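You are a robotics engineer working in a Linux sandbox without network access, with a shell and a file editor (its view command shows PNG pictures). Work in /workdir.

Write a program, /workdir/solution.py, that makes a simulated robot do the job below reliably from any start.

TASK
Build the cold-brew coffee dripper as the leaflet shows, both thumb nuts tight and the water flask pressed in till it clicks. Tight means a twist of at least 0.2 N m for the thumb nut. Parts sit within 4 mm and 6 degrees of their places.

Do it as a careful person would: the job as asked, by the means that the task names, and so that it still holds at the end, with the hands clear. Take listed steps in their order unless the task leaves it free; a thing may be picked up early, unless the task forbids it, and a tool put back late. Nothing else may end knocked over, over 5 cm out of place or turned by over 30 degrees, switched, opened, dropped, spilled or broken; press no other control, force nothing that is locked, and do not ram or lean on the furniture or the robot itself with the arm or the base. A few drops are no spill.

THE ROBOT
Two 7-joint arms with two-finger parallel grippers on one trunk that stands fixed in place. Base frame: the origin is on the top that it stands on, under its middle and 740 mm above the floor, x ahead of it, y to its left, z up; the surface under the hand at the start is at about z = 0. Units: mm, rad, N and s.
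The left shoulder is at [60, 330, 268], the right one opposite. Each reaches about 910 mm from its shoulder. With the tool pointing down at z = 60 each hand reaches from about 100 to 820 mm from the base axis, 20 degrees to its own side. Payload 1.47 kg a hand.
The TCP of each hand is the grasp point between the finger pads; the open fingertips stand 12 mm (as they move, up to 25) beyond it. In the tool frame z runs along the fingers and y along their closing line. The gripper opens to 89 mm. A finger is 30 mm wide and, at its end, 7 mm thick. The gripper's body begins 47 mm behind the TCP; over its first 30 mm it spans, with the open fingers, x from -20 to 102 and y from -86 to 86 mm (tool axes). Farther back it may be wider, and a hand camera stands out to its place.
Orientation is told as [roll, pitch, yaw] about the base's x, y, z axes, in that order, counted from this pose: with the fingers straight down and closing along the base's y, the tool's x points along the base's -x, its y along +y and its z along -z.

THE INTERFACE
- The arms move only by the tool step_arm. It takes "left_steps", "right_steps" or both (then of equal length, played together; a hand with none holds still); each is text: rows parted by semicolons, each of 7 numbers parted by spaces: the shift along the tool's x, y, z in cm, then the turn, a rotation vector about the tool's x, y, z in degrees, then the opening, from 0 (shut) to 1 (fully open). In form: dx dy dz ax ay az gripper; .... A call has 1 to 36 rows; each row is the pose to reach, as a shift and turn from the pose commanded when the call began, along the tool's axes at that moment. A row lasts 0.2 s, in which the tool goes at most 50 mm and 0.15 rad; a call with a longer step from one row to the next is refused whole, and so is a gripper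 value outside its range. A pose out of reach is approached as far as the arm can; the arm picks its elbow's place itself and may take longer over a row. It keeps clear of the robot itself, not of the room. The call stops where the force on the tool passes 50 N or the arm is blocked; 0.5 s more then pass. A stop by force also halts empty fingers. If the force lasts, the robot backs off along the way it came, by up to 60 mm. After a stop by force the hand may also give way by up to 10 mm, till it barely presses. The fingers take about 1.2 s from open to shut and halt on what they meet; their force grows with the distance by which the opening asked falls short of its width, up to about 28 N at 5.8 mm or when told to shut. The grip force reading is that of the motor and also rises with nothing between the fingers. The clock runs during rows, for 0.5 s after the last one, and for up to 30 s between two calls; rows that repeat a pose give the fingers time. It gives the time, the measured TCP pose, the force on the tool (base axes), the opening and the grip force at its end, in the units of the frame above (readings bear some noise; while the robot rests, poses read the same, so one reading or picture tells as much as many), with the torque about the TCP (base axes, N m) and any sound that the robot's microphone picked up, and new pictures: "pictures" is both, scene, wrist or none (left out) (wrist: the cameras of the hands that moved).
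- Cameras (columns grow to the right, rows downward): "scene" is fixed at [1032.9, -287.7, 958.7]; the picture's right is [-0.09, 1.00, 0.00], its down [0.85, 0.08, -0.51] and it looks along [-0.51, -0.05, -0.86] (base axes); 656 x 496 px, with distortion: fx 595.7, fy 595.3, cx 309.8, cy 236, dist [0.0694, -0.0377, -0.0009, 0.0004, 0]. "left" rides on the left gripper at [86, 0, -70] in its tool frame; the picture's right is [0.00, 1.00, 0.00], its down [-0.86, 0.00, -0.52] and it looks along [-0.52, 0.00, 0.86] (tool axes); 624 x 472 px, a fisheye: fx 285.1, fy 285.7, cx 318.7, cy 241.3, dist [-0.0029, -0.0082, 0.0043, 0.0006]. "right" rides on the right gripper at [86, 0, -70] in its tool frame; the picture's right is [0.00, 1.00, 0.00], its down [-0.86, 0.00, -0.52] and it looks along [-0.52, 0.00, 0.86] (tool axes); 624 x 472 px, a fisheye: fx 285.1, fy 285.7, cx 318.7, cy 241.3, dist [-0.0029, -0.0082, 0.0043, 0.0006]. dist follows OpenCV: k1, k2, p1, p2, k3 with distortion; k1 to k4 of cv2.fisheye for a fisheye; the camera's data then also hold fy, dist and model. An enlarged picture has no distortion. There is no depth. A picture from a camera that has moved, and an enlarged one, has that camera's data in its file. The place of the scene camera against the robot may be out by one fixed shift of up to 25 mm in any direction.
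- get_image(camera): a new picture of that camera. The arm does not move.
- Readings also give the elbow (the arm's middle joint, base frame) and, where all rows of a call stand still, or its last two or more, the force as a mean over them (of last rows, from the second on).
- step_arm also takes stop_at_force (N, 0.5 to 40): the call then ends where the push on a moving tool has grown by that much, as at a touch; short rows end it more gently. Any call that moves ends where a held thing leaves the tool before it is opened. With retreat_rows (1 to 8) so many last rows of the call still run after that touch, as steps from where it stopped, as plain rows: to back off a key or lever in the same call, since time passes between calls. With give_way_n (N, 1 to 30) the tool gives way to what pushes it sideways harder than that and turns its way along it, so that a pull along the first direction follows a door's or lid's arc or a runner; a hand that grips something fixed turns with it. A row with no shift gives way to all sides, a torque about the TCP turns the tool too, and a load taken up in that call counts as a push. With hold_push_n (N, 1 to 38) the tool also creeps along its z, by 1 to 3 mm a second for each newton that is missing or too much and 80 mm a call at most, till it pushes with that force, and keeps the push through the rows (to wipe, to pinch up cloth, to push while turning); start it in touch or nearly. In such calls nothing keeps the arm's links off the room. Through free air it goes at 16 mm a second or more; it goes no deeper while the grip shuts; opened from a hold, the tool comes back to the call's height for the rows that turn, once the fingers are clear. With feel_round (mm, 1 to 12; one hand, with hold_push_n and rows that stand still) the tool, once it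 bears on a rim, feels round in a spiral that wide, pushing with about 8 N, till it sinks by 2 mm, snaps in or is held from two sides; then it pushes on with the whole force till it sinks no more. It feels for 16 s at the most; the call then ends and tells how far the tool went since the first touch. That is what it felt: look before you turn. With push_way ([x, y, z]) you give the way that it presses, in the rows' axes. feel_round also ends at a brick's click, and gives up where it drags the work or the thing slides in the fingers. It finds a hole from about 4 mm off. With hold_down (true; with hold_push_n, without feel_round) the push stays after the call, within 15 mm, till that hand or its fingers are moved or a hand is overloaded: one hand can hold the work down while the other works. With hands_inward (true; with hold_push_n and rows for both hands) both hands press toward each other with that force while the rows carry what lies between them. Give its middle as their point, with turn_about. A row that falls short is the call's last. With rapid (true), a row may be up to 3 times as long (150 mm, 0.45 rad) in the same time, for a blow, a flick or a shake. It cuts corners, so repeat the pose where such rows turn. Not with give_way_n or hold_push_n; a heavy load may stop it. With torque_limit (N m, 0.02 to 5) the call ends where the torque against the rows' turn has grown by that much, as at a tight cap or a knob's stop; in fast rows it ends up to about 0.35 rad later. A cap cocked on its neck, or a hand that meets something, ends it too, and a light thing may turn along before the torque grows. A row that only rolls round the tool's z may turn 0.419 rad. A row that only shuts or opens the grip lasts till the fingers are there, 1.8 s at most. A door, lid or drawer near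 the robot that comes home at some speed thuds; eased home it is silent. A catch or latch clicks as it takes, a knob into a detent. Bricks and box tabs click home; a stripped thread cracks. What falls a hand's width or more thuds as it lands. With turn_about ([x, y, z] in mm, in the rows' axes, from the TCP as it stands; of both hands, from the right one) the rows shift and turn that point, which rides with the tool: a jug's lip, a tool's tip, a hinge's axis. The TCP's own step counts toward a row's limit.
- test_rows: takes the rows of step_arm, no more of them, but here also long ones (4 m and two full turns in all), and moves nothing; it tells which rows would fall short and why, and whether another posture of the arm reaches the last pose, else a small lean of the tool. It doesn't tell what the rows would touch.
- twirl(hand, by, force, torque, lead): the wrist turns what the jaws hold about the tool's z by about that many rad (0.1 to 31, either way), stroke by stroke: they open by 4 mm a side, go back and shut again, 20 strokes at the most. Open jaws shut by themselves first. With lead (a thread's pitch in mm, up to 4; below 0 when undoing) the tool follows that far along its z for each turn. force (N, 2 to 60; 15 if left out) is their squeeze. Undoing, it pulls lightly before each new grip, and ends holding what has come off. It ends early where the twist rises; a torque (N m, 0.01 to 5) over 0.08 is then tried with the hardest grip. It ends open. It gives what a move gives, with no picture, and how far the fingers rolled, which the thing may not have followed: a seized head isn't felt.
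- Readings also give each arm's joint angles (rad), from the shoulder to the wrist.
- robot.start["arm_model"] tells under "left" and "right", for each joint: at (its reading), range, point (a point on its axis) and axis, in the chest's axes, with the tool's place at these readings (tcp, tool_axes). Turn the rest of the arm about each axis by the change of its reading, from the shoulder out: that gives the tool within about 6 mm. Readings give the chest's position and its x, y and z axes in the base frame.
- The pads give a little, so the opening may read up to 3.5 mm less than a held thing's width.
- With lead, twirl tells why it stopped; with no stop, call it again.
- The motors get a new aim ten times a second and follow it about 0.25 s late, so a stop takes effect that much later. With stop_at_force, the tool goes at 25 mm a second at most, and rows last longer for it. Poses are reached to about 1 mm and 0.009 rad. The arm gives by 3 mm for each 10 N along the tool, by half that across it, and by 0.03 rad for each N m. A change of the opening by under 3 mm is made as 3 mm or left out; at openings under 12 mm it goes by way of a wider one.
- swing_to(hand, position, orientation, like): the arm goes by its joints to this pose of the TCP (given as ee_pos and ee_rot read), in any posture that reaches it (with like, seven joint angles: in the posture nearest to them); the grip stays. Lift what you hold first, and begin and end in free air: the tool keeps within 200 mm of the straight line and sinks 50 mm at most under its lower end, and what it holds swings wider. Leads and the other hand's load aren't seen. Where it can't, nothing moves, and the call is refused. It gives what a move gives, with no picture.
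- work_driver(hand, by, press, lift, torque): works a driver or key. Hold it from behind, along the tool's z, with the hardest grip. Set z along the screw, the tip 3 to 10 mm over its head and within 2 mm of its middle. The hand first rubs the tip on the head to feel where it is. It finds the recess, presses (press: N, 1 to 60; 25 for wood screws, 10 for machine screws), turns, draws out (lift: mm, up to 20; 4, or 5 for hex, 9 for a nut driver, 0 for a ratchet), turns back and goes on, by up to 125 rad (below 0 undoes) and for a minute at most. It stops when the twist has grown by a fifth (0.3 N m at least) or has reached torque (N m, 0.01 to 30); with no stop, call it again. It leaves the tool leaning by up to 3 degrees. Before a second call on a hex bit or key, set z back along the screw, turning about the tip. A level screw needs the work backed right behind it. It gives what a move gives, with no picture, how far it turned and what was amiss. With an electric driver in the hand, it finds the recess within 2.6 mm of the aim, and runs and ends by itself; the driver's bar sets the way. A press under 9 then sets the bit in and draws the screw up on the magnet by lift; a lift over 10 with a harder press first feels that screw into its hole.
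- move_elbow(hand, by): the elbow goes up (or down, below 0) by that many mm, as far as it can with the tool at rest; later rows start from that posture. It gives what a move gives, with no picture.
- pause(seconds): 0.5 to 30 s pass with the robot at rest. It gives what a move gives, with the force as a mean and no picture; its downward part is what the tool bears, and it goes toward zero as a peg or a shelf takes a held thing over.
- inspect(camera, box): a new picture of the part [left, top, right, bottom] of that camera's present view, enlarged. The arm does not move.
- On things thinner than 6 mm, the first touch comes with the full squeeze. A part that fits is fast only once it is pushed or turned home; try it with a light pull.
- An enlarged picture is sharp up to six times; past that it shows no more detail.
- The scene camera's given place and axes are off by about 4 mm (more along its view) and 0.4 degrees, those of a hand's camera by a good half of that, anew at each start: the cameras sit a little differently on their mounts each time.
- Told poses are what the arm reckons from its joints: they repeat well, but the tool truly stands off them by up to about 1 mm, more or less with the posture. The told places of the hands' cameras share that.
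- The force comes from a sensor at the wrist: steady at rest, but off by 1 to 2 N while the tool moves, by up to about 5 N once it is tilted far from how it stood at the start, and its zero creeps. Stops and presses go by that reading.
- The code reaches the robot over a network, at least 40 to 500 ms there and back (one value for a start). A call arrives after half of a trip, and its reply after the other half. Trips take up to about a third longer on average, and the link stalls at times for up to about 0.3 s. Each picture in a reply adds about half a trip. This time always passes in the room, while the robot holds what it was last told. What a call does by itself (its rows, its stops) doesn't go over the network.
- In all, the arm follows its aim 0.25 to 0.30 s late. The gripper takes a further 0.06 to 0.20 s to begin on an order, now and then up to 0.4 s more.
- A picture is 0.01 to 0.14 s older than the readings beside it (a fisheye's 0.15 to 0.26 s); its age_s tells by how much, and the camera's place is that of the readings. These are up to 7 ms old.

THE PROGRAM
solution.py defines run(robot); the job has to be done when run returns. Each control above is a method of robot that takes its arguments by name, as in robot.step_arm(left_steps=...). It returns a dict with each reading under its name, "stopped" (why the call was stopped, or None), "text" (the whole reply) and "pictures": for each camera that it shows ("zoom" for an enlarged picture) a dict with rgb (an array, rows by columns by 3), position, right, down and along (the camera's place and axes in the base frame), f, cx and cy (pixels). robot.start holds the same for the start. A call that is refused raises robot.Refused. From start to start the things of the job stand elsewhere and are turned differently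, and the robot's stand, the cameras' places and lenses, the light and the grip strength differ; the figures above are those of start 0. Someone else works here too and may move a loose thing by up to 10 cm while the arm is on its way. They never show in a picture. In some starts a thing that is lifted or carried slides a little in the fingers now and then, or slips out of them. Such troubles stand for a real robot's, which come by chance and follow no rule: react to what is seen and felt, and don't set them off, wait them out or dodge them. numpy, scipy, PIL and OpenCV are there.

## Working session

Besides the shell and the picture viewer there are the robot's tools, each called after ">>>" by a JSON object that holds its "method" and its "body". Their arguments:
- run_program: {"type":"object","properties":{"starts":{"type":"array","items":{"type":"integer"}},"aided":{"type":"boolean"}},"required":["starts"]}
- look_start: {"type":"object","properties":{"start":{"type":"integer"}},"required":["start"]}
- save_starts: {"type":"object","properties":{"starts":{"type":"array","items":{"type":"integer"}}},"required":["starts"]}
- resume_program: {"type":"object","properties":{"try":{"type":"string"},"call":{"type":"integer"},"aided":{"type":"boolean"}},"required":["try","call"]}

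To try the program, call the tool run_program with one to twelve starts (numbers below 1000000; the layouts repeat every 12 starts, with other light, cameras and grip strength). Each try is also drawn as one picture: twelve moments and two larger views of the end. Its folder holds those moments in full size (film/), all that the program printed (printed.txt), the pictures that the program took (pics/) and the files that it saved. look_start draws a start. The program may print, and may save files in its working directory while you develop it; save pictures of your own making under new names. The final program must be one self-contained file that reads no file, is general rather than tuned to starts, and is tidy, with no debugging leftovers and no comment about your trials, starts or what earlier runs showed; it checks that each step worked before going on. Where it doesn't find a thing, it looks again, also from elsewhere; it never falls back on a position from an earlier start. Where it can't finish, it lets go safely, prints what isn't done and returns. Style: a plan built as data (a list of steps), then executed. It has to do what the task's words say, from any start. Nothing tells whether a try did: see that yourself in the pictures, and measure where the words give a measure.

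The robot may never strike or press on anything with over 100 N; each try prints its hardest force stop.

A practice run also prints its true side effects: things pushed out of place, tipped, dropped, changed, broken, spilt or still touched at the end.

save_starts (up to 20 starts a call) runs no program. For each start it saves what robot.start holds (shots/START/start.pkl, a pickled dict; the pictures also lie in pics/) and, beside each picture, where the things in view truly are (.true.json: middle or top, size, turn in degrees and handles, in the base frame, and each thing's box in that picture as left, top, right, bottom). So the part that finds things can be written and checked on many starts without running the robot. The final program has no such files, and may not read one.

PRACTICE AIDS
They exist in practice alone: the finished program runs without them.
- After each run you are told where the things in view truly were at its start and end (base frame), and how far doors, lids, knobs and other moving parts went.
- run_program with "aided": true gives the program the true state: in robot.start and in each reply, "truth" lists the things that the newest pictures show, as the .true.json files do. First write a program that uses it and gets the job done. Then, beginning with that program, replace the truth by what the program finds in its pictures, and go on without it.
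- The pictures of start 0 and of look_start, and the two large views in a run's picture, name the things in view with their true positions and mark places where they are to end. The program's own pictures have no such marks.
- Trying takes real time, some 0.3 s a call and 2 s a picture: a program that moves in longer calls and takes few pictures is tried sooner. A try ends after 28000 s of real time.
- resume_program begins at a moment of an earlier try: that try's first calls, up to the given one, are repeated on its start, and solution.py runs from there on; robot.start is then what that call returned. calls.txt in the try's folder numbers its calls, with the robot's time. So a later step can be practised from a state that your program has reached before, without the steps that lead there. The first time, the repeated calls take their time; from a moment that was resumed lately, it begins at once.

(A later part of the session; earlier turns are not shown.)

```bash
cd /workdir && cat src/50_planning*
```

```text
# ---------------------------------------------------------------- planning of motions

ROOMY = 20.0        # clearance (mm) at which a hand may swing
SNUG = 1.5          # least clearance of a hand on a straight way
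PAD_SPOTS = [(0, 0), (6, 0), (-6, 0), (11.5, 0), (-11.5, 0), (0, 6), (0, 13), (0, 21)]     # aside, and from the tip
ROBOT = [Body(MAST, frame()), *(Body(STAND, frame(SHOULDER[side] * [1, 1, 0])) for side in SIDES)]


def hand_gaps(poses, gap, bodies, stride=1):
    """Clearance of the hand at each tool pose; a stride makes it rough and quick."""
    model = hand(gap)
    return np.min(gaps(carried(poses, model.points[::stride]), bodies) - model.radii[::stride], -1)


def load_gaps(poses, kind, grip, bodies):
    """Clearance of a held part at each tool pose."""
    return gaps(carried(np.asarray(poses) @ grip, kind.shape.skin(9)), bodies).min(-1)


def ball_gaps(middles, radii, others, other_radii):
    squares = (np.sum(middles ** 2, -1)[..., :, None] + np.sum(others ** 2, -1)[..., None, :]
               - 2 * middles @ others.swapaxes(-1, -2))
    return np.min(np.sqrt(np.abs(squares)) - radii[:, None] - other_radii, (-1, -2))


def whole_arm(side, joints):
    """Middles and radii of balls that fill an arm with its hand."""
    balls = np.concatenate([arm_balls(side, joints), carried(tool_pose(side, joints), HAND_BALLS)], -2)
    return balls, np.concatenate([BALL_RADII, HAND_BALL_RADII])


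@dataclass
class Visit:
    """How a hand comes to a part at rest and leaves it: empty along its own axis, laden upwards."""
    side: str
    pose: np.ndarray            # the tool at the part
    grip: np.ndarray            # the part in the tool frame
    opening: float
    backs: np.ndarray           # the tool along the empty way
    lifts: np.ndarray           # the tool along the laden way
    back_joints: np.ndarray
    lift_joints: np.ndarray
    cost: float


@dataclass
class Seat:
    """Where a part is to rest, and how far above that it enters what guides it."""
    pose: np.ndarray
    entry: float = 0.0
    cost: float = 0.0


@functools.cache
def grips(kind):
    """Ways to hold a part, as (cost, whether the tool is on its axis, the tool in its frame), the best first."""
    low, high, width = kind.grip
    heights, step = np.arange(low + 0.25, high, 0.5), (high - low) ** 1.3 / 22
    found = []
    for lean in np.radians(kind.leans):
        axes, options = spin(1, lean) @ POINTING_DOWN, []
        for (aside, depth), height in itertools.product(PAD_SPOTS, np.arange(low - 6, high + 6, step)):
            tool = frame(Z * height - axes @ [aside, 0, fingertip(width) - depth], axes)
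            x, _, z = to_local(tool, heights[:, None] * Z).T - np.array([[0], [0], [fingertip(width)]])
            pressed = (np.abs(x) < PAD_HALF_WIDTH - 2.5) & (z < -0.5) & (z > 2 - PAD_LENGTH)
            length, axial = pressed.sum() * 0.5, lean == aside == 0
            if length >= 3 + (high - low) / 6 and (axial or kind.folds != 2):
                options.append((1.8 * max(0, 1 - length / min(27, high - low - 2)) + 0.04 * abs(x[pressed].mean())
                                + 0.03 * max(0, 5 + z[pressed].mean()) + 0.004 * (high - heights[pressed].mean())
                                - 0.003 * z[pressed].mean() + 0.5 * np.arcsin(np.sin(lean)) ** 2 + 0.6 * (lean > 0),
                                axial, tool))
        kept = []
        for option in sorted(options, key=lambda option: option[0]):
            tool = option[2] if kind.folds != 2 else frame(axes=spin(2, 0.5)) @ option[2]
            if (all(np.linalg.norm(option[2] - other[2]) > 0.9 * step for other in kept)
                    and kind.shape.distance(to_world(tool, hand(width).coarse)).min() > 7):
                kept.append(option)
        found += kept
    return sorted(found, key=lambda grip: grip[0])


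def turns_about_axis(kind, free):
    """Turns of a hand about a part's axis; free says whether the pads may take another spot of the part."""
    if kind.folds == 2 and free:
        angles = np.radians([side + skew for side in (0, 180) for skew in (0, -20, 20, -30, 30, -38, 38)])
    else:
        angles = np.linspace(0, 2 * np.pi, kind.folds or 24, endpoint=False)
    return np.array([frame(axes=spin(2, angle)) for angle in angles])


class Planner:
    """Finds ways for the arms among the bodies of the room."""

    def __init__(self, bodies, arms):
        self.bodies, self.arms = bodies, arms
        self.random = np.random.default_rng(0)
        self.remembered = {}
        self.barred = []                        # (side, tool pose) that is not to be tried again
        self.shunned = [Body(FENCE, frame())]   # room in which something may stand

    def things(self, *ignored):
        held = [arm.held for arm in self.arms.values()]
        return [body for body in self.bodies + ROBOT if body not in ignored and body not in held]

    def obstacles(self, *ignored):
        return self.things(*ignored) + self.shunned

    @contextlib.contextmanager
    def shunning(self, kind, pose):
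        self.shunned.append(Body(kind, pose))
        try:
            yield
        finally:
            self.shunned.pop()

    def arm_gaps(self, side, joints, parked=True):
        """Clearance of an arm's links from the room, from the other arm (parked or as it is) and from itself."""
        balls, radii = whole_arm(side, joints)
        idle = self.arms[OTHER[side]]
        things = [body for body in self.obstacles() if body not in ROBOT]
        count = len(BALL_RADII)
        return np.min([
            np.min(gaps(balls[..., :count, :], things, 135) - BALL_RADII - BALL_BULGES, -1),
            np.min(gaps(balls[..., FOREARM_BALLS:count, :], ROBOT, 75) - BALL_RADII[FOREARM_BALLS:], -1) - 8,
            ball_gaps(balls, radii, *whole_arm(idle.side, idle.rest if parked else idle.joints)) - 45,
            ball_gaps(balls[..., WRIST_BALLS:, :], radii[WRIST_BALLS:],
                      balls[..., :FOREARM_BALLS, :], radii[:FOREARM_BALLS]) - 8,
            ball_gaps(balls[..., count:, :], radii[count:],
                      balls[..., FOREARM_BALLS:WRIST_BALLS, :], radii[FOREARM_BALLS:WRIST_BALLS])], 0)

    def efforts(self, side, pose):
        """The postures that reach a pose, and what each costs."""
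        options = postures(side, pose)
        costs = 0.4 * strain(side, options) + np.abs(options - self.arms[side].joints) @ JOINT_LEVERS / 3500
        return options[costs < 4.5], costs[costs < 4.5]

    def least_efforts(self, side, poses):
        """About the least that reaching each pose costs."""
        least = []
        for pose, key in zip(poses, np.round(poses * [9, 9, 9, 0.04]).astype(int)):
            key = side, key.tobytes(), self.arms[side].joints.tobytes()
            if key not in self.remembered:
                self.remembered[key] = self.efforts(side, pose)[1].min(initial=99) if pose[2, 2] < 0.3 else 99
            least.append(self.remembered[key])
        return np.array(least)

    def good_postures(self, side, pose, count=3):
        """A few unlike postures that reach a pose with the links clear, as (cost, joints)."""
        options, costs = self.efforts(side, pose)
        if not len(options) or any(side == other and np.all(np.array(apart(pose, barred)) < (25, 0.2))
                                   for other, barred in self.barred):
            return []
        room = self.arm_gaps(side, options)
        costs = np.where(room > 0, costs + 0.02 * np.maximum(0, 25 - room), np.inf)
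        chosen = []
        while len(chosen) < count and np.isfinite(costs.min()):
            best = np.argmin(costs)
            chosen.append((costs[best], options[best]))
            costs[np.abs(options - options[best]).max(1) < 0.5] = np.inf
        return chosen

    def visit(self, side, body, seat, tool, budget):
        """The visit of a hand, at tool in the part's frame, to a part in its seat; None if there is none in budget."""
        kind, pose, grip = body.kind, seat.pose @ tool, inverse(tool)
        width, others = kind.grip[2], self.obstacles(body)
        shut = hand_gaps(pose, width, others)
        if shut < SNUG:
            return None
        openings = np.minimum(width + np.array([26, 16, 9, 5]), FULL_GAP)
        room = np.array([hand_gaps(pose, opening, others) for opening in openings])
        costs = tightness(np.minimum(room, shut)) + [0, 0.1, 0.4, 1.2]
        opening, cost = openings[np.argmin(costs)], costs.min() + seat.cost
        options = self.good_postures(side, pose) if cost < budget else []
        if not options or cost + options[0][0] > budget:
            return None

        backs = np.array([shifted(pose, -pose[:3, 2] * way) for way in np.arange(10, 181, 10)])
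        room = hand_gaps(backs, opening, others)
        own = hand_gaps(backs, opening, [Body(kind, seat.pose)])
        backs = way_out(backs, np.minimum(room, own + 1), np.minimum(room, own), 5)
        if backs is None:
            return None
        for slant in (0, 1):
            rises = np.arange(10, seat.entry + 141, 10)
            lifts = np.array([shifted(pose, Z * rise - slant * max(0, rise - seat.entry - 20) * pose[:3, 2])
                              for rise in rises])
            room, load = hand_gaps(lifts, width, others), load_gaps(lifts, kind, grip, others)
            guided = rises < seat.entry + 8
            lifts = way_out(lifts, np.where(guided, room, np.minimum(room, load + 2)), np.minimum(room, load),
                            int(seat.entry + 45) // 10)
            if lifts is None:
                continue
            for effort, joints in options:
                ways = [follow(side, joints, [*way[2::3], way[-1]]) for way in (backs, lifts)]
                if cost + effort < budget and all(way is not None and self.arm_gaps(side, way).min() > 0
                                                  and joint_room(way).min() > 0.12 for way in ways):
                    return Visit(side, pose, grip, opening, backs, lifts, ways[0][-1], ways[1][-1],
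                                 cost + effort + 0.3 * slant)
        return None

    def prospects(self, side, body, seats, tools, budget):
        """The pairs of a seat and a pose of the tool on a part that may be within budget, as (least cost, pair)."""
        pairs = list(itertools.product(seats, tools))
        poses = (np.array([seat.pose for seat in seats])[:, None] @ tools).reshape(-1, 4, 4)
        least = self.least_efforts(side, poses) + np.repeat([seat.cost for seat in seats], len(tools))
        cheap = np.flatnonzero(least < budget)
        if len(cheap):
            least[cheap] += tightness(hand_gaps(poses[cheap], body.kind.grip[2], self.obstacles(body), 7))
        return [(least[k], pairs[k]) for k in np.argsort(least) if least[k] < budget]

    def best_visit(self, side, body, prospects, budget):
        best = None
        for least, (seat, tool) in prospects:
            visit = self.visit(side, body, seat, tool, budget) if least < budget else None
            if visit:
                best, budget = visit, visit.cost - 0.15
        return best

    def placing(self, side, body, seats, grip, budget=9.0):
        """The best way to set a part down that is held with this grip."""
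        tools = turns_about_axis(body.kind, False) @ inverse(grip)
        return self.best_visit(side, body, self.prospects(side, body, seats, tools, budget), budget)

    def transfer(self, body, seats, axial=False, entry=0.0, budget=8.0):
        """The best way to take a part up, out of a guide as deep as entry, so that it can be set in one of the seats."""
        best, self.remembered = None, {}
        for (cost, on_axis, tool), side in itertools.product(grips(body.kind), SIDES):
            tools, spent = turns_about_axis(body.kind, True) @ tool, cost + self.arms[side].reluctance
            for choice in tools[:, None] if body.kind.folds == 2 else [tools]:
                if (axial and not on_axis) or spent > budget - 0.4:
                    continue
                picks = self.prospects(side, body, [Seat(body.pose, entry)], choice, budget - spent)
                places = picks and self.prospects(side, body, seats, turns_about_axis(body.kind, False) @ choice[0],
                                                  budget - spent - picks[0][0])
                place = places and self.best_visit(side, body, places, budget - spent - picks[0][0])
                pick = place and self.best_visit(side, body, picks, budget - spent - place.cost)
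                if pick:
                    best, budget = pick, spent + pick.cost + place.cost - 0.2
        return best

    def resting_places(self, body, lying):
        """Seats on free spots of the board: for a part that stands as it will in the dripper, or for one that lies."""
        board = next(other for other in self.bodies if other.kind is BOARD)
        spots = to_world(board.pose, list(itertools.product(range(-300, 301, 20), range(-110, 111, 20), [BOARD_TOP])))
        standing = [other for other in self.obstacles(body) if other.kind not in (BOARD, TABLE)]
        room = np.min([gaps(spots + Z * z, standing, 110) for z in (5, 60, 130)], 0)
        merits = room - np.abs(np.linalg.norm(spots - SHOULDER["right"] * [1, 1, 0], axis=1) - 450) / 8
        seats = []
        for _ in range(3):
            spot = spots[np.argmax(merits)]
            merits[np.linalg.norm(spots - spot, axis=1) < 120] = -np.inf
            for yaw in np.arange(0, 2 * np.pi, np.pi / 2 if lying or body.kind.folds else 7):
                axes = spin(2, yaw) @ spin(1, np.pi / 2 * lying)
                lowest = ((body.shape.corners - body.shape.middle) @ axes[2]).min()
                seats.append(Seat(frame(spot - axes @ body.shape.middle + (2 * lying - lowest) * Z, axes)))
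        return seats

    def swing_gaps(self, arm, joints):
        """Clearance of an arm, its hand and its load in each posture."""
        poses, others = tool_pose(arm.side, joints), self.obstacles()
        model = hand(arm.gap)
        room = gaps(carried(poses, model.points[::3]), others).min(-1) - 4
        if arm.held:
            room = np.minimum(room, load_gaps(poses, arm.held.kind, arm.grip, others))
        return np.minimum(room, self.arm_gaps(arm.side, joints, False) + ROOMY - 2)

    def retreat(self, arm, gap):
        """The tool poses along the roomiest straight way on which a hand gets room to swing, and to open to a gap."""
        others, back, ways = self.obstacles(), -arm.pose[:3, 2], []
        for direction in (Z, unit(Z + back), back):
            poses = np.array([shifted(arm.pose, direction * way) for way in np.arange(0, 201, 10)])
            room = np.minimum(hand_gaps(poses, arm.gap, others), np.maximum(hand_gaps(poses, gap, others), 0))
            if arm.held:
                room = np.minimum(room, load_gaps(poses, arm.held.kind, arm.grip, others))
            room = np.minimum(room, ROOMY)
            while len(poses) > 1 and follow(arm.side, arm.joints, poses) is None:
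                poses, room = poses[:-2], room[:-2]
            count = np.argmax(room) + 1
            ways.append((10 * room.max() + 5 * np.minimum(room[:count], 0).sum() + np.sum(room[:count] - ROOMY) / 20,
                         poses[1:count]))
        return max(ways, key=lambda way: way[0])[1]

    def can_swing(self, arm, start, end):
        """Whether the way is clear when all joints turn evenly from start to end."""
        path = np.linspace(start, end, int(np.abs(end - start) @ JOINT_LEVERS / 22) + 3)
        places = tool_pose(arm.side, path)[:, :3, 3]
        if (np.linalg.norm(places - np.linspace(places[0], places[-1], len(path)), axis=1).max() > 170
                or places[:, 2].min() < places[[0, -1], 2].min() - 35):
            return False
        room = self.swing_gaps(arm, path)
        eased = 2.5 * np.arange(len(path))
        return np.all(room > np.min([room[0] + eased - 3, room[-1] + eased[::-1] - 3, 0 * eased + ROOMY - 3], 0))

    def route(self, arm, goal, refused=()):
        """Postures through which the arm can swing to the goal, or None."""
        nodes = [arm.joints, goal]
        blocked = set()
        for spread in (0, 0.25, 0.5, 0.8):
            shares = np.tile([0, 1, 0.5], 12 if spread else 3)[:, None]
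            extra = arm.joints + shares * (goal - arm.joints) + self.random.normal(0, spread, (len(shares), 7))
            extra += np.repeat(np.resize([0.18, 0.4, 0.7], len(shares) // 3), 3)[:, None] * RAISE
            extra = extra[(joint_room(extra).min(1) > 0.2) & (strain(arm.side, extra) < 9)]
            if len(extra):
                nodes += list(extra[self.swing_gaps(arm, extra) > ROOMY])
            lengths = np.abs(np.array(nodes)[:, None] - nodes) @ JOINT_LEVERS + 150
            for a, b in refused:
                lengths[np.ix_(*(np.abs(np.array(nodes) - q).max(1) < 0.1 for q in (a, b)))] = np.inf
            free = set()
            for _ in range(40):
                for pair in blocked:
                    lengths[pair] = np.inf
                before = csgraph.dijkstra(lengths, indices=0, return_predecessors=True)[1]
                if before[1] < 0:
                    break
                path = [1]
                while path[0]:
                    path.insert(0, before[path[0]])
                for pair in zip(path, path[1:]):
                    if pair not in free and not self.can_swing(arm, nodes[pair[0]], nodes[pair[1]]):
                        blocked.add(pair)
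                        break
                    free.add(pair)
                else:
                    return [nodes[k] for k in path[1:]]
        return None

    def vantage(self, arm, point, distance, rise, bearing, ignored=()):
        """The posture from which the hand's camera sees a point as nearly as it can from the wished direction."""
        options = []
        for farther, steeper, aside, roll in itertools.product((0, 50, 110), (0, 0.25, -0.25),
                                                               np.radians(range(-180, 180, 30)), (0, -0.8, 0.8)):
            toward = heading(bearing + aside, min(rise + steeper, 1.5))
            options.append((farther / 110 + 2.5 * angle_between(toward, heading(bearing, rise)) + 0.5 * abs(roll),
                            point + (distance + farther) * toward,
                            spin(2, bearing + aside + np.pi) @ spin(1, min(rise + steeper, 1.5) - np.pi / 2)
                            @ spin(2, roll) @ spin(1, GAZE) @ POINTING_DOWN))
        best, budget = None, np.inf
        for cost, eye, axes in sorted(options, key=lambda option: option[0]):
            if cost > budget:
                break
            pose = frame(eye - axes @ arm.mount[:3, 3], axes)
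            if (hand_gaps(pose, arm.gap, self.obstacles()) < ROOMY + 3
                    or gaps(np.linspace(eye, point, 40)[:-3], self.things(*ignored)).min() < 0):
                continue
            for effort, joints in self.good_postures(arm.side, pose, 1):
                if cost + effort < budget:
                    best, budget = joints, cost + effort
        return best


def tightness(room):
    return np.where(room < SNUG, np.inf, 0.02 * np.maximum(0, 15 - room) + 0.25 * np.maximum(0, 4.5 - room))


def way_out(poses, passing, ending, least):
    """The first poses of a straight way: at least so many, none too tight, and up to one that has room to swing."""
    blocked = np.flatnonzero(passing < SNUG)
    ending = np.minimum(ending, ROOMY)[:blocked[0] if len(blocked) else None]
    if len(ending) <= least or ending[least:].max() < 9:
        return None
    return poses[:least + np.argmax(ending[least:]) + 1]
```

```bash
cd /workdir && cat src/60_rig* src/70_scout*
```

```text
# ---------------------------------------------------------------- the robot


class Setback(Exception):
    """Something did not go as planned."""


class NoWay(Setback):
    """An arm can't get to where it should."""


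class Astray(Setback):
    """A thing isn't where it was thought to be."""

    def __init__(self, body, message):
        super().__init__(f"the {body.kind.name} {message}")
        self.body = body


class Arm:
    """The readings of one arm, and what its hand holds."""

    def __init__(self, side, start):
        self.side, self.reluctance = side, 0.9 * SIDES.index(side)
        self.held = self.grip = None        # a body, and its pose in the tool frame
        self.calibrated = False
        self.note(start)
        self.opening = self.gap
        options = postures(side, frame(PARKED[side], spin(2, np.pi / 2) @ POINTING_DOWN))
        self.rest = options[np.argmin(strain(side, options))]
        self.mount = inverse(self.pose) @ told_pose(start["pictures"][side])

    def note(self, reply):
        position, angles, self.joints, self.gap, self.force, self.torque = (
            np.array(reply[f"{self.side}_{name}"], float)[()]
            for name in ("ee_pos", "ee_rot", "joint angles", "finger_gap", "contact_force", "torque"))
        self.pose = frame(position, Rotation.from_euler("xyz", angles).as_matrix() @ POINTING_DOWN)
        if self.held:
            self.held.pose = self.pose @ self.grip

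    def hold(self, body, pose):
        self.held, self.grip, body.pose = body, inverse(self.pose) @ pose, pose

    def rows(self, poses):
        lines = []
        for pose in poses:
            change = inverse(self.pose) @ pose
            row = [*change[:3, 3] / 10, *np.degrees(turn_vector(change[:3, :3])), min(1, self.opening / FULL_GAP)]
            lines.append(" ".join(f"{value:.4f}" for value in row))
        return {f"{self.side}_steps": "; ".join(lines)}


class Rig:
    """The robot's controls and cameras."""

    def __init__(self, robot, bodies):
        self.robot, self.lenses = robot, robot.start["pictures"]
        self.arms = {side: Arm(side, robot.start) for side in SIDES}
        self.planner = Planner(bodies, self.arms)
        self.corrections = {camera: np.eye(4) for camera in self.lenses}
        self.greys = dict.fromkeys(self.lenses, USUAL_GREY)
        self.settled, self.sounds = True, ""

    def call(self, control, **arguments):
        reply = getattr(self.robot, control)(**arguments)
        for arm in self.arms.values():
            arm.note(reply)
        self.settled = control == "pause"
        self.sounds += " ".join(line for line in reply["text"].splitlines() if line.startswith("heard"))
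        LOG.call(control, arguments, reply)  #DEV
        for arm in self.arms.values():
            if arm.held and arm.gap < arm.held.kind.grip[2] - 5:
                body, arm.held = arm.held, None
                raise Astray(body, "slipped out of the fingers")
        return reply

    def settle(self):
        if not self.settled:
            self.call("pause", seconds=0.5)

    def step(self, arm, poses, **options):
        """Takes the tool through poses; gives the last reply."""
        for first in range(0, len(poses), 36):
            reply = self.call("step_arm", **arm.rows(poses[first:first + 36]), **options)
            if reply["stopped"]:
                break
        return reply

    def glide(self, arm, pose, pace=20.0, **options):
        """Moves the tool straight to a pose, by pace mm a row; raises a setback if it doesn't get there."""
        for _ in range(2):
            if self.step(arm, straight(arm.pose, pose, pace), **options)["stopped"]:
                break
            if apart(arm.pose, pose)[0] < 3:
                return
        raise Setback(f"the {arm.side} hand was held up")

    def open(self, arm, gap):
        arm.opening = gap
        self.step(arm, [arm.pose])

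    def withdraw(self, arm, gap=None):
        """Takes a hand straight out from among things, and then sets its opening if a gap is given."""
        poses = self.planner.retreat(arm, gap or arm.gap)
        if len(poses):
            self.step(arm, poses, stop_at_force=20)
        if gap and abs(gap - arm.gap) > 2:
            self.open(arm, gap)

    def swing(self, arm, goal):
        """Takes an arm to a posture, round what is in the way; the other arm is parked first."""
        if goal is not arm.rest:
            self.park(self.arms[OTHER[arm.side]])
        refused = []
        while len(refused) < 6:
            route = self.planner.route(arm, goal, refused)
            for joints in route or ():
                pose = tool_pose(arm.side, joints)
                angles = Rotation.from_matrix(pose[:3, :3] @ POINTING_DOWN).as_euler("xyz")
                try:
                    reply = self.call("swing_to", hand=arm.side, position=pose[:3, 3].tolist(),
                                      orientation=angles.tolist(), like=joints.tolist())
                except self.robot.Refused:
                    LOG.say("REFUSED", traceback.format_exc().splitlines()[-1], arm.joints, joints)  #DEV
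                    refused.append((arm.joints, joints))
                    break
                if reply["stopped"]:
                    raise Setback(f"the {arm.side} arm was stopped ({reply['stopped']})")
            else:
                if route:
                    return
                break
        LOG.say("NOWAY", repr(arm.joints), repr(goal))  #DEV
        self.planner.barred.append((arm.side, tool_pose(arm.side, goal)))
        raise NoWay(f"the {arm.side} arm finds no way")

    def park(self, arm):
        if apart(arm.pose, tool_pose(arm.side, arm.rest))[0] > 10:
            self.swing(arm, arm.rest)

    def view(self, camera, picture):
        blinds = [(body.shape, body.pose, 3.0) for body in ROBOT]
        for arm in self.arms.values():
            if arm.side == camera:
                blinds.append((hand(arm.gap).shape, arm.pose, 1.2))
            else:
                blinds.append((Shape(Balls(*whole_arm(arm.side, arm.joints))), np.eye(4), 15.0))
        pose = told_pose(picture)
        if camera in self.arms:
            pose[:3, 3] = to_world(self.arms[camera].pose, self.arms[camera].mount[:3, 3])
        v = View(picture, pose @ self.corrections[camera], blinds, self.greys[camera]); v.cam = camera; v.arms = {s: (a.pose, a.joints, a.gap) for s, a in self.arms.items()}; LOG.n += picture is not self.lenses[camera]; return v  #DEV
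        return View(picture, pose @ self.corrections[camera], blinds, self.greys[camera])

    def picture(self, camera):
        self.settle()
        return self.view(camera, self.robot.get_image(camera=camera)["pictures"][camera])

    def prospect(self, camera):
        """A view without a new picture, to tell where things would show in one."""
        lens = self.lenses[camera]
        view = self.view(camera, lens)
        if camera in self.arms:
            view.camera = self.arms[camera].pose @ self.arms[camera].mount @ self.corrections[camera]
        return view

    def close_up(self, camera, points):
        """A picture that is enlarged to show some points."""
        self.settle()
        view = self.prospect(camera)
        pixels = view.project(points)
        pixels = pixels[view.contains(pixels, 0)]
        if not len(pixels):
            return self.picture(camera)
        size = np.array(view.rgb.shape[1::-1])
        half = np.minimum(np.maximum(np.ptp(pixels, axis=0) / 2 + 6, 40), (size - 2) / 2)
        if half.max() > 215:
            return self.picture(camera)
        middle = np.clip((pixels.min(0) + pixels.max(0)) / 2, half, size - 1 - half)
        box = np.concatenate([middle - half, middle + half]).round().astype(int).tolist()
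        return self.view(camera, self.robot.inspect(camera=camera, box=box)["pictures"]["zoom"])


# ---------------------------------------------------------------- looking

SURE = 0.5          # share of a part's edges that agree where it truly is
CERTAIN = 0.65      # share that another thing doesn't reach
LIKELY = 0.33       # merit of a match that is worth a closer look
PLAYS = (1.2, 3, 7, 3, 3, 7, 7)


def with_axis_across(grip, kind):
    """A grip as flat pads leave it: the part's axis midway between them, a flat side on each."""
    middle = Z * np.mean(kind.grip[:2])
    axes = turn_onto(grip[:3, 2], unit(grip[:3, 2] * [1, 0, 1])) @ grip[:3, :3]
    if kind.folds == 4:
        axes = axes @ spin(2, -wrap(4 * np.arctan2(axes[1, 0], axes[1, 1])) / 4)
    return frame(to_world(grip, middle) * [1, 0, 1] - axes @ middle, axes)


def grip_belief(arm, play):
    """Where a held part may be, if it can have slid by play (mm)."""
    kind, closing = arm.held.kind, unit(arm.grip[1, :3] * [1, 1, 0])
    pivot = frame(Z * np.mean(kind.grip[:2]), np.array([np.cross(closing, Z), closing, Z]).T)
    return Belief(arm.held.pose, (play, 0.5, play), (0.012, play / 30, play / 30 if kind.folds == 2 else 0.012), pivot)


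def loose_belief(kind, pose, play):
    return Belief(pose, play, play / 30, frame(kind.shape.middle))


def flat_belief(pose, play):
    return Belief(pose, (play, play, 1), (0.003, 0.003, play / 150))


def yaw_of(direction):
    return np.arctan2(direction[1], direction[0])


def levelled(pose):
    return frame(pose[:3, 3], spin(2, yaw_of(pose[:3, 0])))


def around(body, margin):
    """Points that enclose a body with a margin."""
    skin = body.shape.skin(body.shape.reach / 8)
    return to_world(body.pose, skin + margin * unit(skin - body.shape.middle))


class Scout:
    """Keeps track of things that are near where they are thought to be."""

    def __init__(self, rig):
        self.rig, self.planner, self.bodies = rig, rig.planner, rig.planner.bodies

    def one(self, kind):
        return next(body for body in self.bodies if body.kind is kind)

    def dripper(self):
        return [body for body in self.bodies if body.home is not None]

    def blinds(self, *ignored):
        return as_blinds([body for body in self.bodies if body not in ignored and body.kind not in (TABLE, BOARD)])

    def aim(self, arm, point, distance, rise, bearing, ignored=()):
        """Aims an empty hand's camera at a point, from a direction in degrees; tells whether it could."""
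        self.rig.withdraw(arm, FULL_GAP)
        joints = self.planner.vantage(arm, point, distance, np.radians(rise), np.radians(bearing), ignored)
        if joints is None:
            return False
        try:
            self.rig.swing(arm, joints)
        except NoWay:
            return False
        return True

    def lookout(self, point, distance, rise, bearing, ignored=()):
        """Aims the camera of whichever empty hand can at a point; gives that arm, or None."""
        for arm in self.rig.arms.values():
            if arm.held or not arm.calibrated and self.planner.vantage(
                    arm, point, distance, np.radians(rise), np.radians(bearing), ignored) is None:
                continue
            self.prepare(arm)
            if self.aim(arm, point, distance, rise, bearing, ignored):
                return arm
        return None

    def calibrate(self, arm, play):
        """Finds how a hand's camera truly sits, from views of the plinth, which may be off by play (mm)."""
        plinth, views = self.one(PLINTH), []
        for rise, bearing in ((80, 180), (55, 225), (55, 135), (55, 45), (55, -45)):
            if self.aim(arm, plinth.middle, max(290, self.height() + 120), rise, bearing, self.dripper()):
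                views.append(self.rig.close_up(arm.side, around(plinth, play)))
        belief, correction = flat_belief(plinth.pose, play), Belief(np.eye(4), 3, 0.007)
        agreement = fit([(plinth.shape, belief)], views, self.blinds(plinth), (2 * play, 7, 5, 3, 2, 1.2, 0.8, 0.6),
                        [0.3] * len(views), correction)
        LOG.keep([(plinth.shape, belief)], play); LOG.fit(views, agreement); LOG.say("cal", correction.departure, belief.pose[:3, 3])  #DEV
        if agreement < CERTAIN:
            raise Astray(plinth, "isn't where it seemed")
        self.rig.corrections[arm.side] = self.rig.corrections[arm.side] @ correction.pose
        self.move_dripper(belief.pose)
        arm.calibrated = True

    def tune(self, camera, views):
        """Takes the tone of the board as a camera's grey."""
        grid = list(itertools.product(range(-360, 361, 15), range(-160, 161, 15), [BOARD_TOP]))
        points = to_world(self.one(BOARD).pose, grid)
        samples = [view.sample(tones(view, 0.8), view.project(points[view.shows(points)])) for view in views]
        self.rig.greys[camera] = np.median(np.vstack(samples), 0)
        for view in views:
            view.grey = self.rig.greys[camera]

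    def prepare(self, arm):
        if not arm.calibrated:
            self.calibrate(arm, 2)
            self.tune(arm.side, [self.rig.picture(arm.side)])

    def height(self):
        return max(to_world(part.pose, part.shape.corners)[:, 2].max() for part in self.dripper())

    def move_dripper(self, pose):
        for part in self.dripper():
            part.pose = levelled(pose) @ part.home

    def measure(self, body, views, poses, plays):
        """How well a part agrees with the views, and where, when it is fitted from the best of some first poses."""
        finds = []
        for k, start in enumerate(poses):
            agreement, (pose,) = best_fit(lambda play: [(body.shape, loose_belief(body.kind, start, play))], views,
                                          self.blinds(body), (3,) if k else plays)
            doubt = unrest(body.kind, pose, self.planner.things(body)) * (len(views) > 1) + 0.03 * bool(k)
            finds.append((agreement / body.kind.clarity - doubt, pose))
            LOG.hush = True  #DEV
        LOG.hush = False; len(poses) > 1 and LOG.say("   alikes", np.array([m for m, p in finds]))  #DEV
        return max(finds, key=merit_of)

    def track(self, view, body):
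        """Measures a part that isn't held; tells whether it was seen."""
        poses = [body.pose, *(look_alikes(POST, body.pose) if body.kind is POST else ())]
        merit, pose = self.measure(body, [view], poses, PLAYS)
        if merit > SURE:
            body.pose = pose
        return merit > SURE

    def track_held(self, view, arm):
        """Measures how a part lies in the hand; tells whether it was seen."""
        body = arm.held
        agreement, (pose,) = best_fit(lambda play: [(body.shape, grip_belief(arm, play))], [view],
                                      self.blinds(body), (*PLAYS, 12, 12, 12))
        if agreement > SURE * body.kind.clarity:
            arm.hold(body, pose)
        return agreement > SURE * body.kind.clarity

    def track_dripper(self, views, near, plays=PLAYS):
        """Measures the dripper near a point: it may sway as a whole, and each part in its play."""
        parts = self.dripper()

        def items(play):
            motion = Belief(np.eye(4), play, play / 250, frame(near))
            return [(part.shape, Belief(part.pose, *part.kind.play, rides_on=motion)) for part in parts]

        agreement, poses = best_fit(items, views, self.blinds(*parts), plays)
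        if agreement > SURE:
            for part, pose in zip(parts, poses):
                part.pose = pose
        return agreement > SURE

    def close_views(self, body):
        """Enlarged views of a part from unlike sides."""
        middle, views = body.middle, []
        facing = np.degrees(yaw_of(SHOULDER["right"] - middle))
        for rise, bearing in ((50, 55), (50, -55), (50, 180), (85, 0)):
            arm = self.lookout(middle, 170 + body.shape.reach, rise, facing + bearing, [body])
            if arm:
                views.append(self.rig.close_up(arm.side, around(body, 18)))
                if angle_between(views[0].eye - middle, views[-1].eye - middle) > 0.6:
                    break
        return views

    def examine(self, body, views):
        """Tells whether a loose part is in some close views, and puts its pose right."""
        merit, pose = self.measure(body, views, [body.pose, *look_alikes(body.kind, body.pose)], (3,))
        if merit < 0.82:
            other = recognise(body.kind, views, body.middle, [known for known in self.bodies if known is not body])[1]
            if other is not None:
                merit, pose = max((merit, pose), self.measure(body, views, [other], (3,)), key=merit_of)
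        if merit > CERTAIN:
            body.pose = pose
        return merit > CERTAIN


class Searcher(Scout):
    """Finds things whose place isn't known."""

    def find_plinth(self, views, known, spots):
        poll = Poll(views, self.one(BOARD).pose, (480, 280), [], heights=(25, 45))
        merit, pose = max([(0, None), *(recognise(PLINTH, views, spot, known)
                                        for spot in [*spots, *poll.spots(PLINTH, known, 3)])], key=merit_of)
        LOG.say("plinth", merit, pose)  #DEV
        return pose if merit > SURE else None

    def overview(self):
        """Finds the board, the leaflet and the plinth from high above."""
        for control in (self.rig.withdraw, self.rig.park):
            for side in SIDES[::-1]:
                control(self.rig.arms[side])
        arm, scene, fresh = self.rig.arms["right"], self.rig.picture("scene"), []
        for reach, bearings in ((420, (-45, 5, 55)), (620, (65, 25, -15))):
            fresh += [self.rig.picture(arm.side) for bearing in bearings
                      if self.aim(arm, SHOULDER[arm.side] * [1, 1, 0] + reach * heading(np.radians(bearing)),
                                  520, 75, bearing + 180)]
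            LOG.views("over", [scene, *fresh])  #DEV
            poll = Poll([scene, *fresh], frame((400, 0, 0)), (600, 950), [], 12, np.arange(BOARD_TOP, 300, 36))
            finds = {kind: poll.sheet(kind, *face) for kind, face in SHEETS.items()}
            LOG.say("sheets", *[(kind.name, round(merit, 2), pose[:3, 3], round(np.degrees(np.arctan2(pose[1, 0], pose[0, 0])))) for kind, (merit, pose) in finds.items()])  #DEV
            self.bodies[1:] = [Body(kind, pose) for kind, (merit, pose) in finds.items() if merit > 0.4]
            if len(self.bodies) == 3 and fresh:
                self.tune(arm.side, fresh)
                pose = self.find_plinth(fresh, self.bodies, [])
                if pose is not None:
                    self.bodies.append(Body(PLINTH, pose, np.eye(4)))
                    return
        raise Setback("the board, the plinth and the leaflet weren't all found")

    def tour(self, stations, distance=320):
        """Wide views of (point, rise, bearing) stations."""
        arms = (self.lookout(point, distance, rise, bearing, self.bodies) for point, rise, bearing in stations)
        return [self.rig.picture(arm.side) for arm in arms if arm]

    def rounds(self):
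        """Stations from which the whole board shows, and others that show it and the table round it differently."""
        board = self.one(BOARD).pose
        yaw = np.degrees(yaw_of(board[:3, 0]))
        return [[(to_world(board, (u, v, 20)), rise, yaw + bearing) for v, rise, bearing in sides for u in spots]
                for spots, sides in (((-280, -90, 100, 290), ((-70, 80, 90), (70, 55, -90), (0, 55, 90))),
                                     ((-330, -110, 110, 330), ((-170, 60, 0), (170, 60, 180), (0, 45, 45))))]

    def settle_board(self, views):
        """Puts the board, the table and the leaflet right, and adds the board's fixtures."""
        for body in (self.one(BOARD), self.one(LEAFLET)):
            belief = flat_belief(body.pose, 15)
            agreement = fit([(body.shape, belief)], views, self.blinds(body), (30, 20, 12, 8, 5, 3))
            LOG.say(body.kind.name, agreement, belief.pose[:3, 3], np.degrees(np.arctan2(belief.pose[1, 0], belief.pose[0, 0])))  #DEV
            body.pose = levelled(belief.pose)
        pose = self.one(TABLE).pose = self.one(BOARD).pose
        pose[2, 3] = self.one(PLINTH).pose[2, 3] - BOARD_TOP
        self.bodies.append(Body(FIXTURES, max(
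            (pose, pose @ frame(axes=spin(2, np.pi))),
            key=lambda pose: fit([(FIXTURES.shape, flat_belief(pose, 1))], views, self.blinds(), (3, 2, 1.5)))))

    def confirm(self, kind, poses):
        """Adds a part at the first of the poses where a close look shows one; tells whether it did."""
        for pose in poses:
            body, found = Body(kind, pose), False
            self.bodies.append(body)
            try:
                found = self.examine(body, self.close_views(body))
            finally:
                if not found:
                    self.bodies.remove(body)
            if found:
                return True
        return False

    def gather(self, kinds, views, poll):
        """Adds the parts of these kinds that show in the views; gives the kinds that don't."""
        LOG.views("tour", views)  #DEV
        missing = []
        for kind in kinds:
            finds = []
            for spot in poll.spots(kind, self.bodies, 5):
                finds.append(recognise(kind, views, spot, self.bodies))
                if finds[-1][0] > 0.9 * kind.clarity:
                    break
            finds.sort(key=merit_of, reverse=True)
            LOG.say("gather", kind.name, *[(round(m, 2), Body(kind, p).middle.round()) for m, p in finds if p is not None])  #DEV
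            if not self.confirm(kind, [pose for merit, pose in finds[:3] if merit > LIKELY]):
                missing.append(kind)
        return missing

    def search(self, kinds, views):
        """Tours the table round after round till parts of all these kinds are found."""
        for stations in self.rounds():
            views = views + self.tour(stations)
            if not any(body.kind is FIXTURES for body in self.bodies):
                self.settle_board(views)
            kinds = self.gather(kinds, views, Poll(views, self.one(BOARD).pose, (560, 380), [self.one(LEAFLET)]))
            if not kinds:
                return
        raise Setback("can't find the " + ", the ".join(kind.name for kind in kinds))

    def survey(self, kinds):
        """Finds all that stands on the table."""
        self.bodies[:] = [Body(TABLE, frame())]
        with self.planner.shunning(HAZE, frame()):
            self.overview()
        with self.planner.shunning(CROWD, self.one(BOARD).pose):
            self.calibrate(self.rig.arms["right"], 6)
            self.search(kinds, [])

    def seek(self, kind, poses, near):
        """Finds a part that has gone astray: at one of some poses, else near a point, else anywhere."""
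        with self.planner.shunning(CROWD, self.one(BOARD).pose):
            if not self.confirm(kind, poses):
                views = self.tour([(near * [1, 1, 0] + 20 * Z, 55, bearing) for bearing in (45, 135, 225, 315)])
                poll = Poll(views, frame(near * [1, 1, 0]), (150, 150), [self.one(LEAFLET)],
                            heights=np.arange(10, self.height() + 50, 16))
                if self.gather([kind], views, poll):
                    self.search([kind], views)

    def seek_dripper(self):
        """Finds the dripper again, which may have been moved."""
        plinth, height = self.one(PLINTH), self.height()
        with self.planner.shunning(HAZE, frame(Z * (height - HAZE.shape.box[1, 2]))):
            views = self.tour([(plinth.middle, 60, bearing) for bearing in (45, 135, 225, 315)], height + 220)
        pose = self.find_plinth(views, [body for body in self.bodies if body.home is None], [plinth.middle])
        if pose is None:
            raise Setback("can't find the plinth")
        self.move_dripper(pose @ frame(axes=spin(2, np.pi * (pose[:3, 0] @ plinth.pose[:3, 0] < 0))))
        self.calibrate(next(arm for arm in self.rig.arms.values() if not arm.held), 4)
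```

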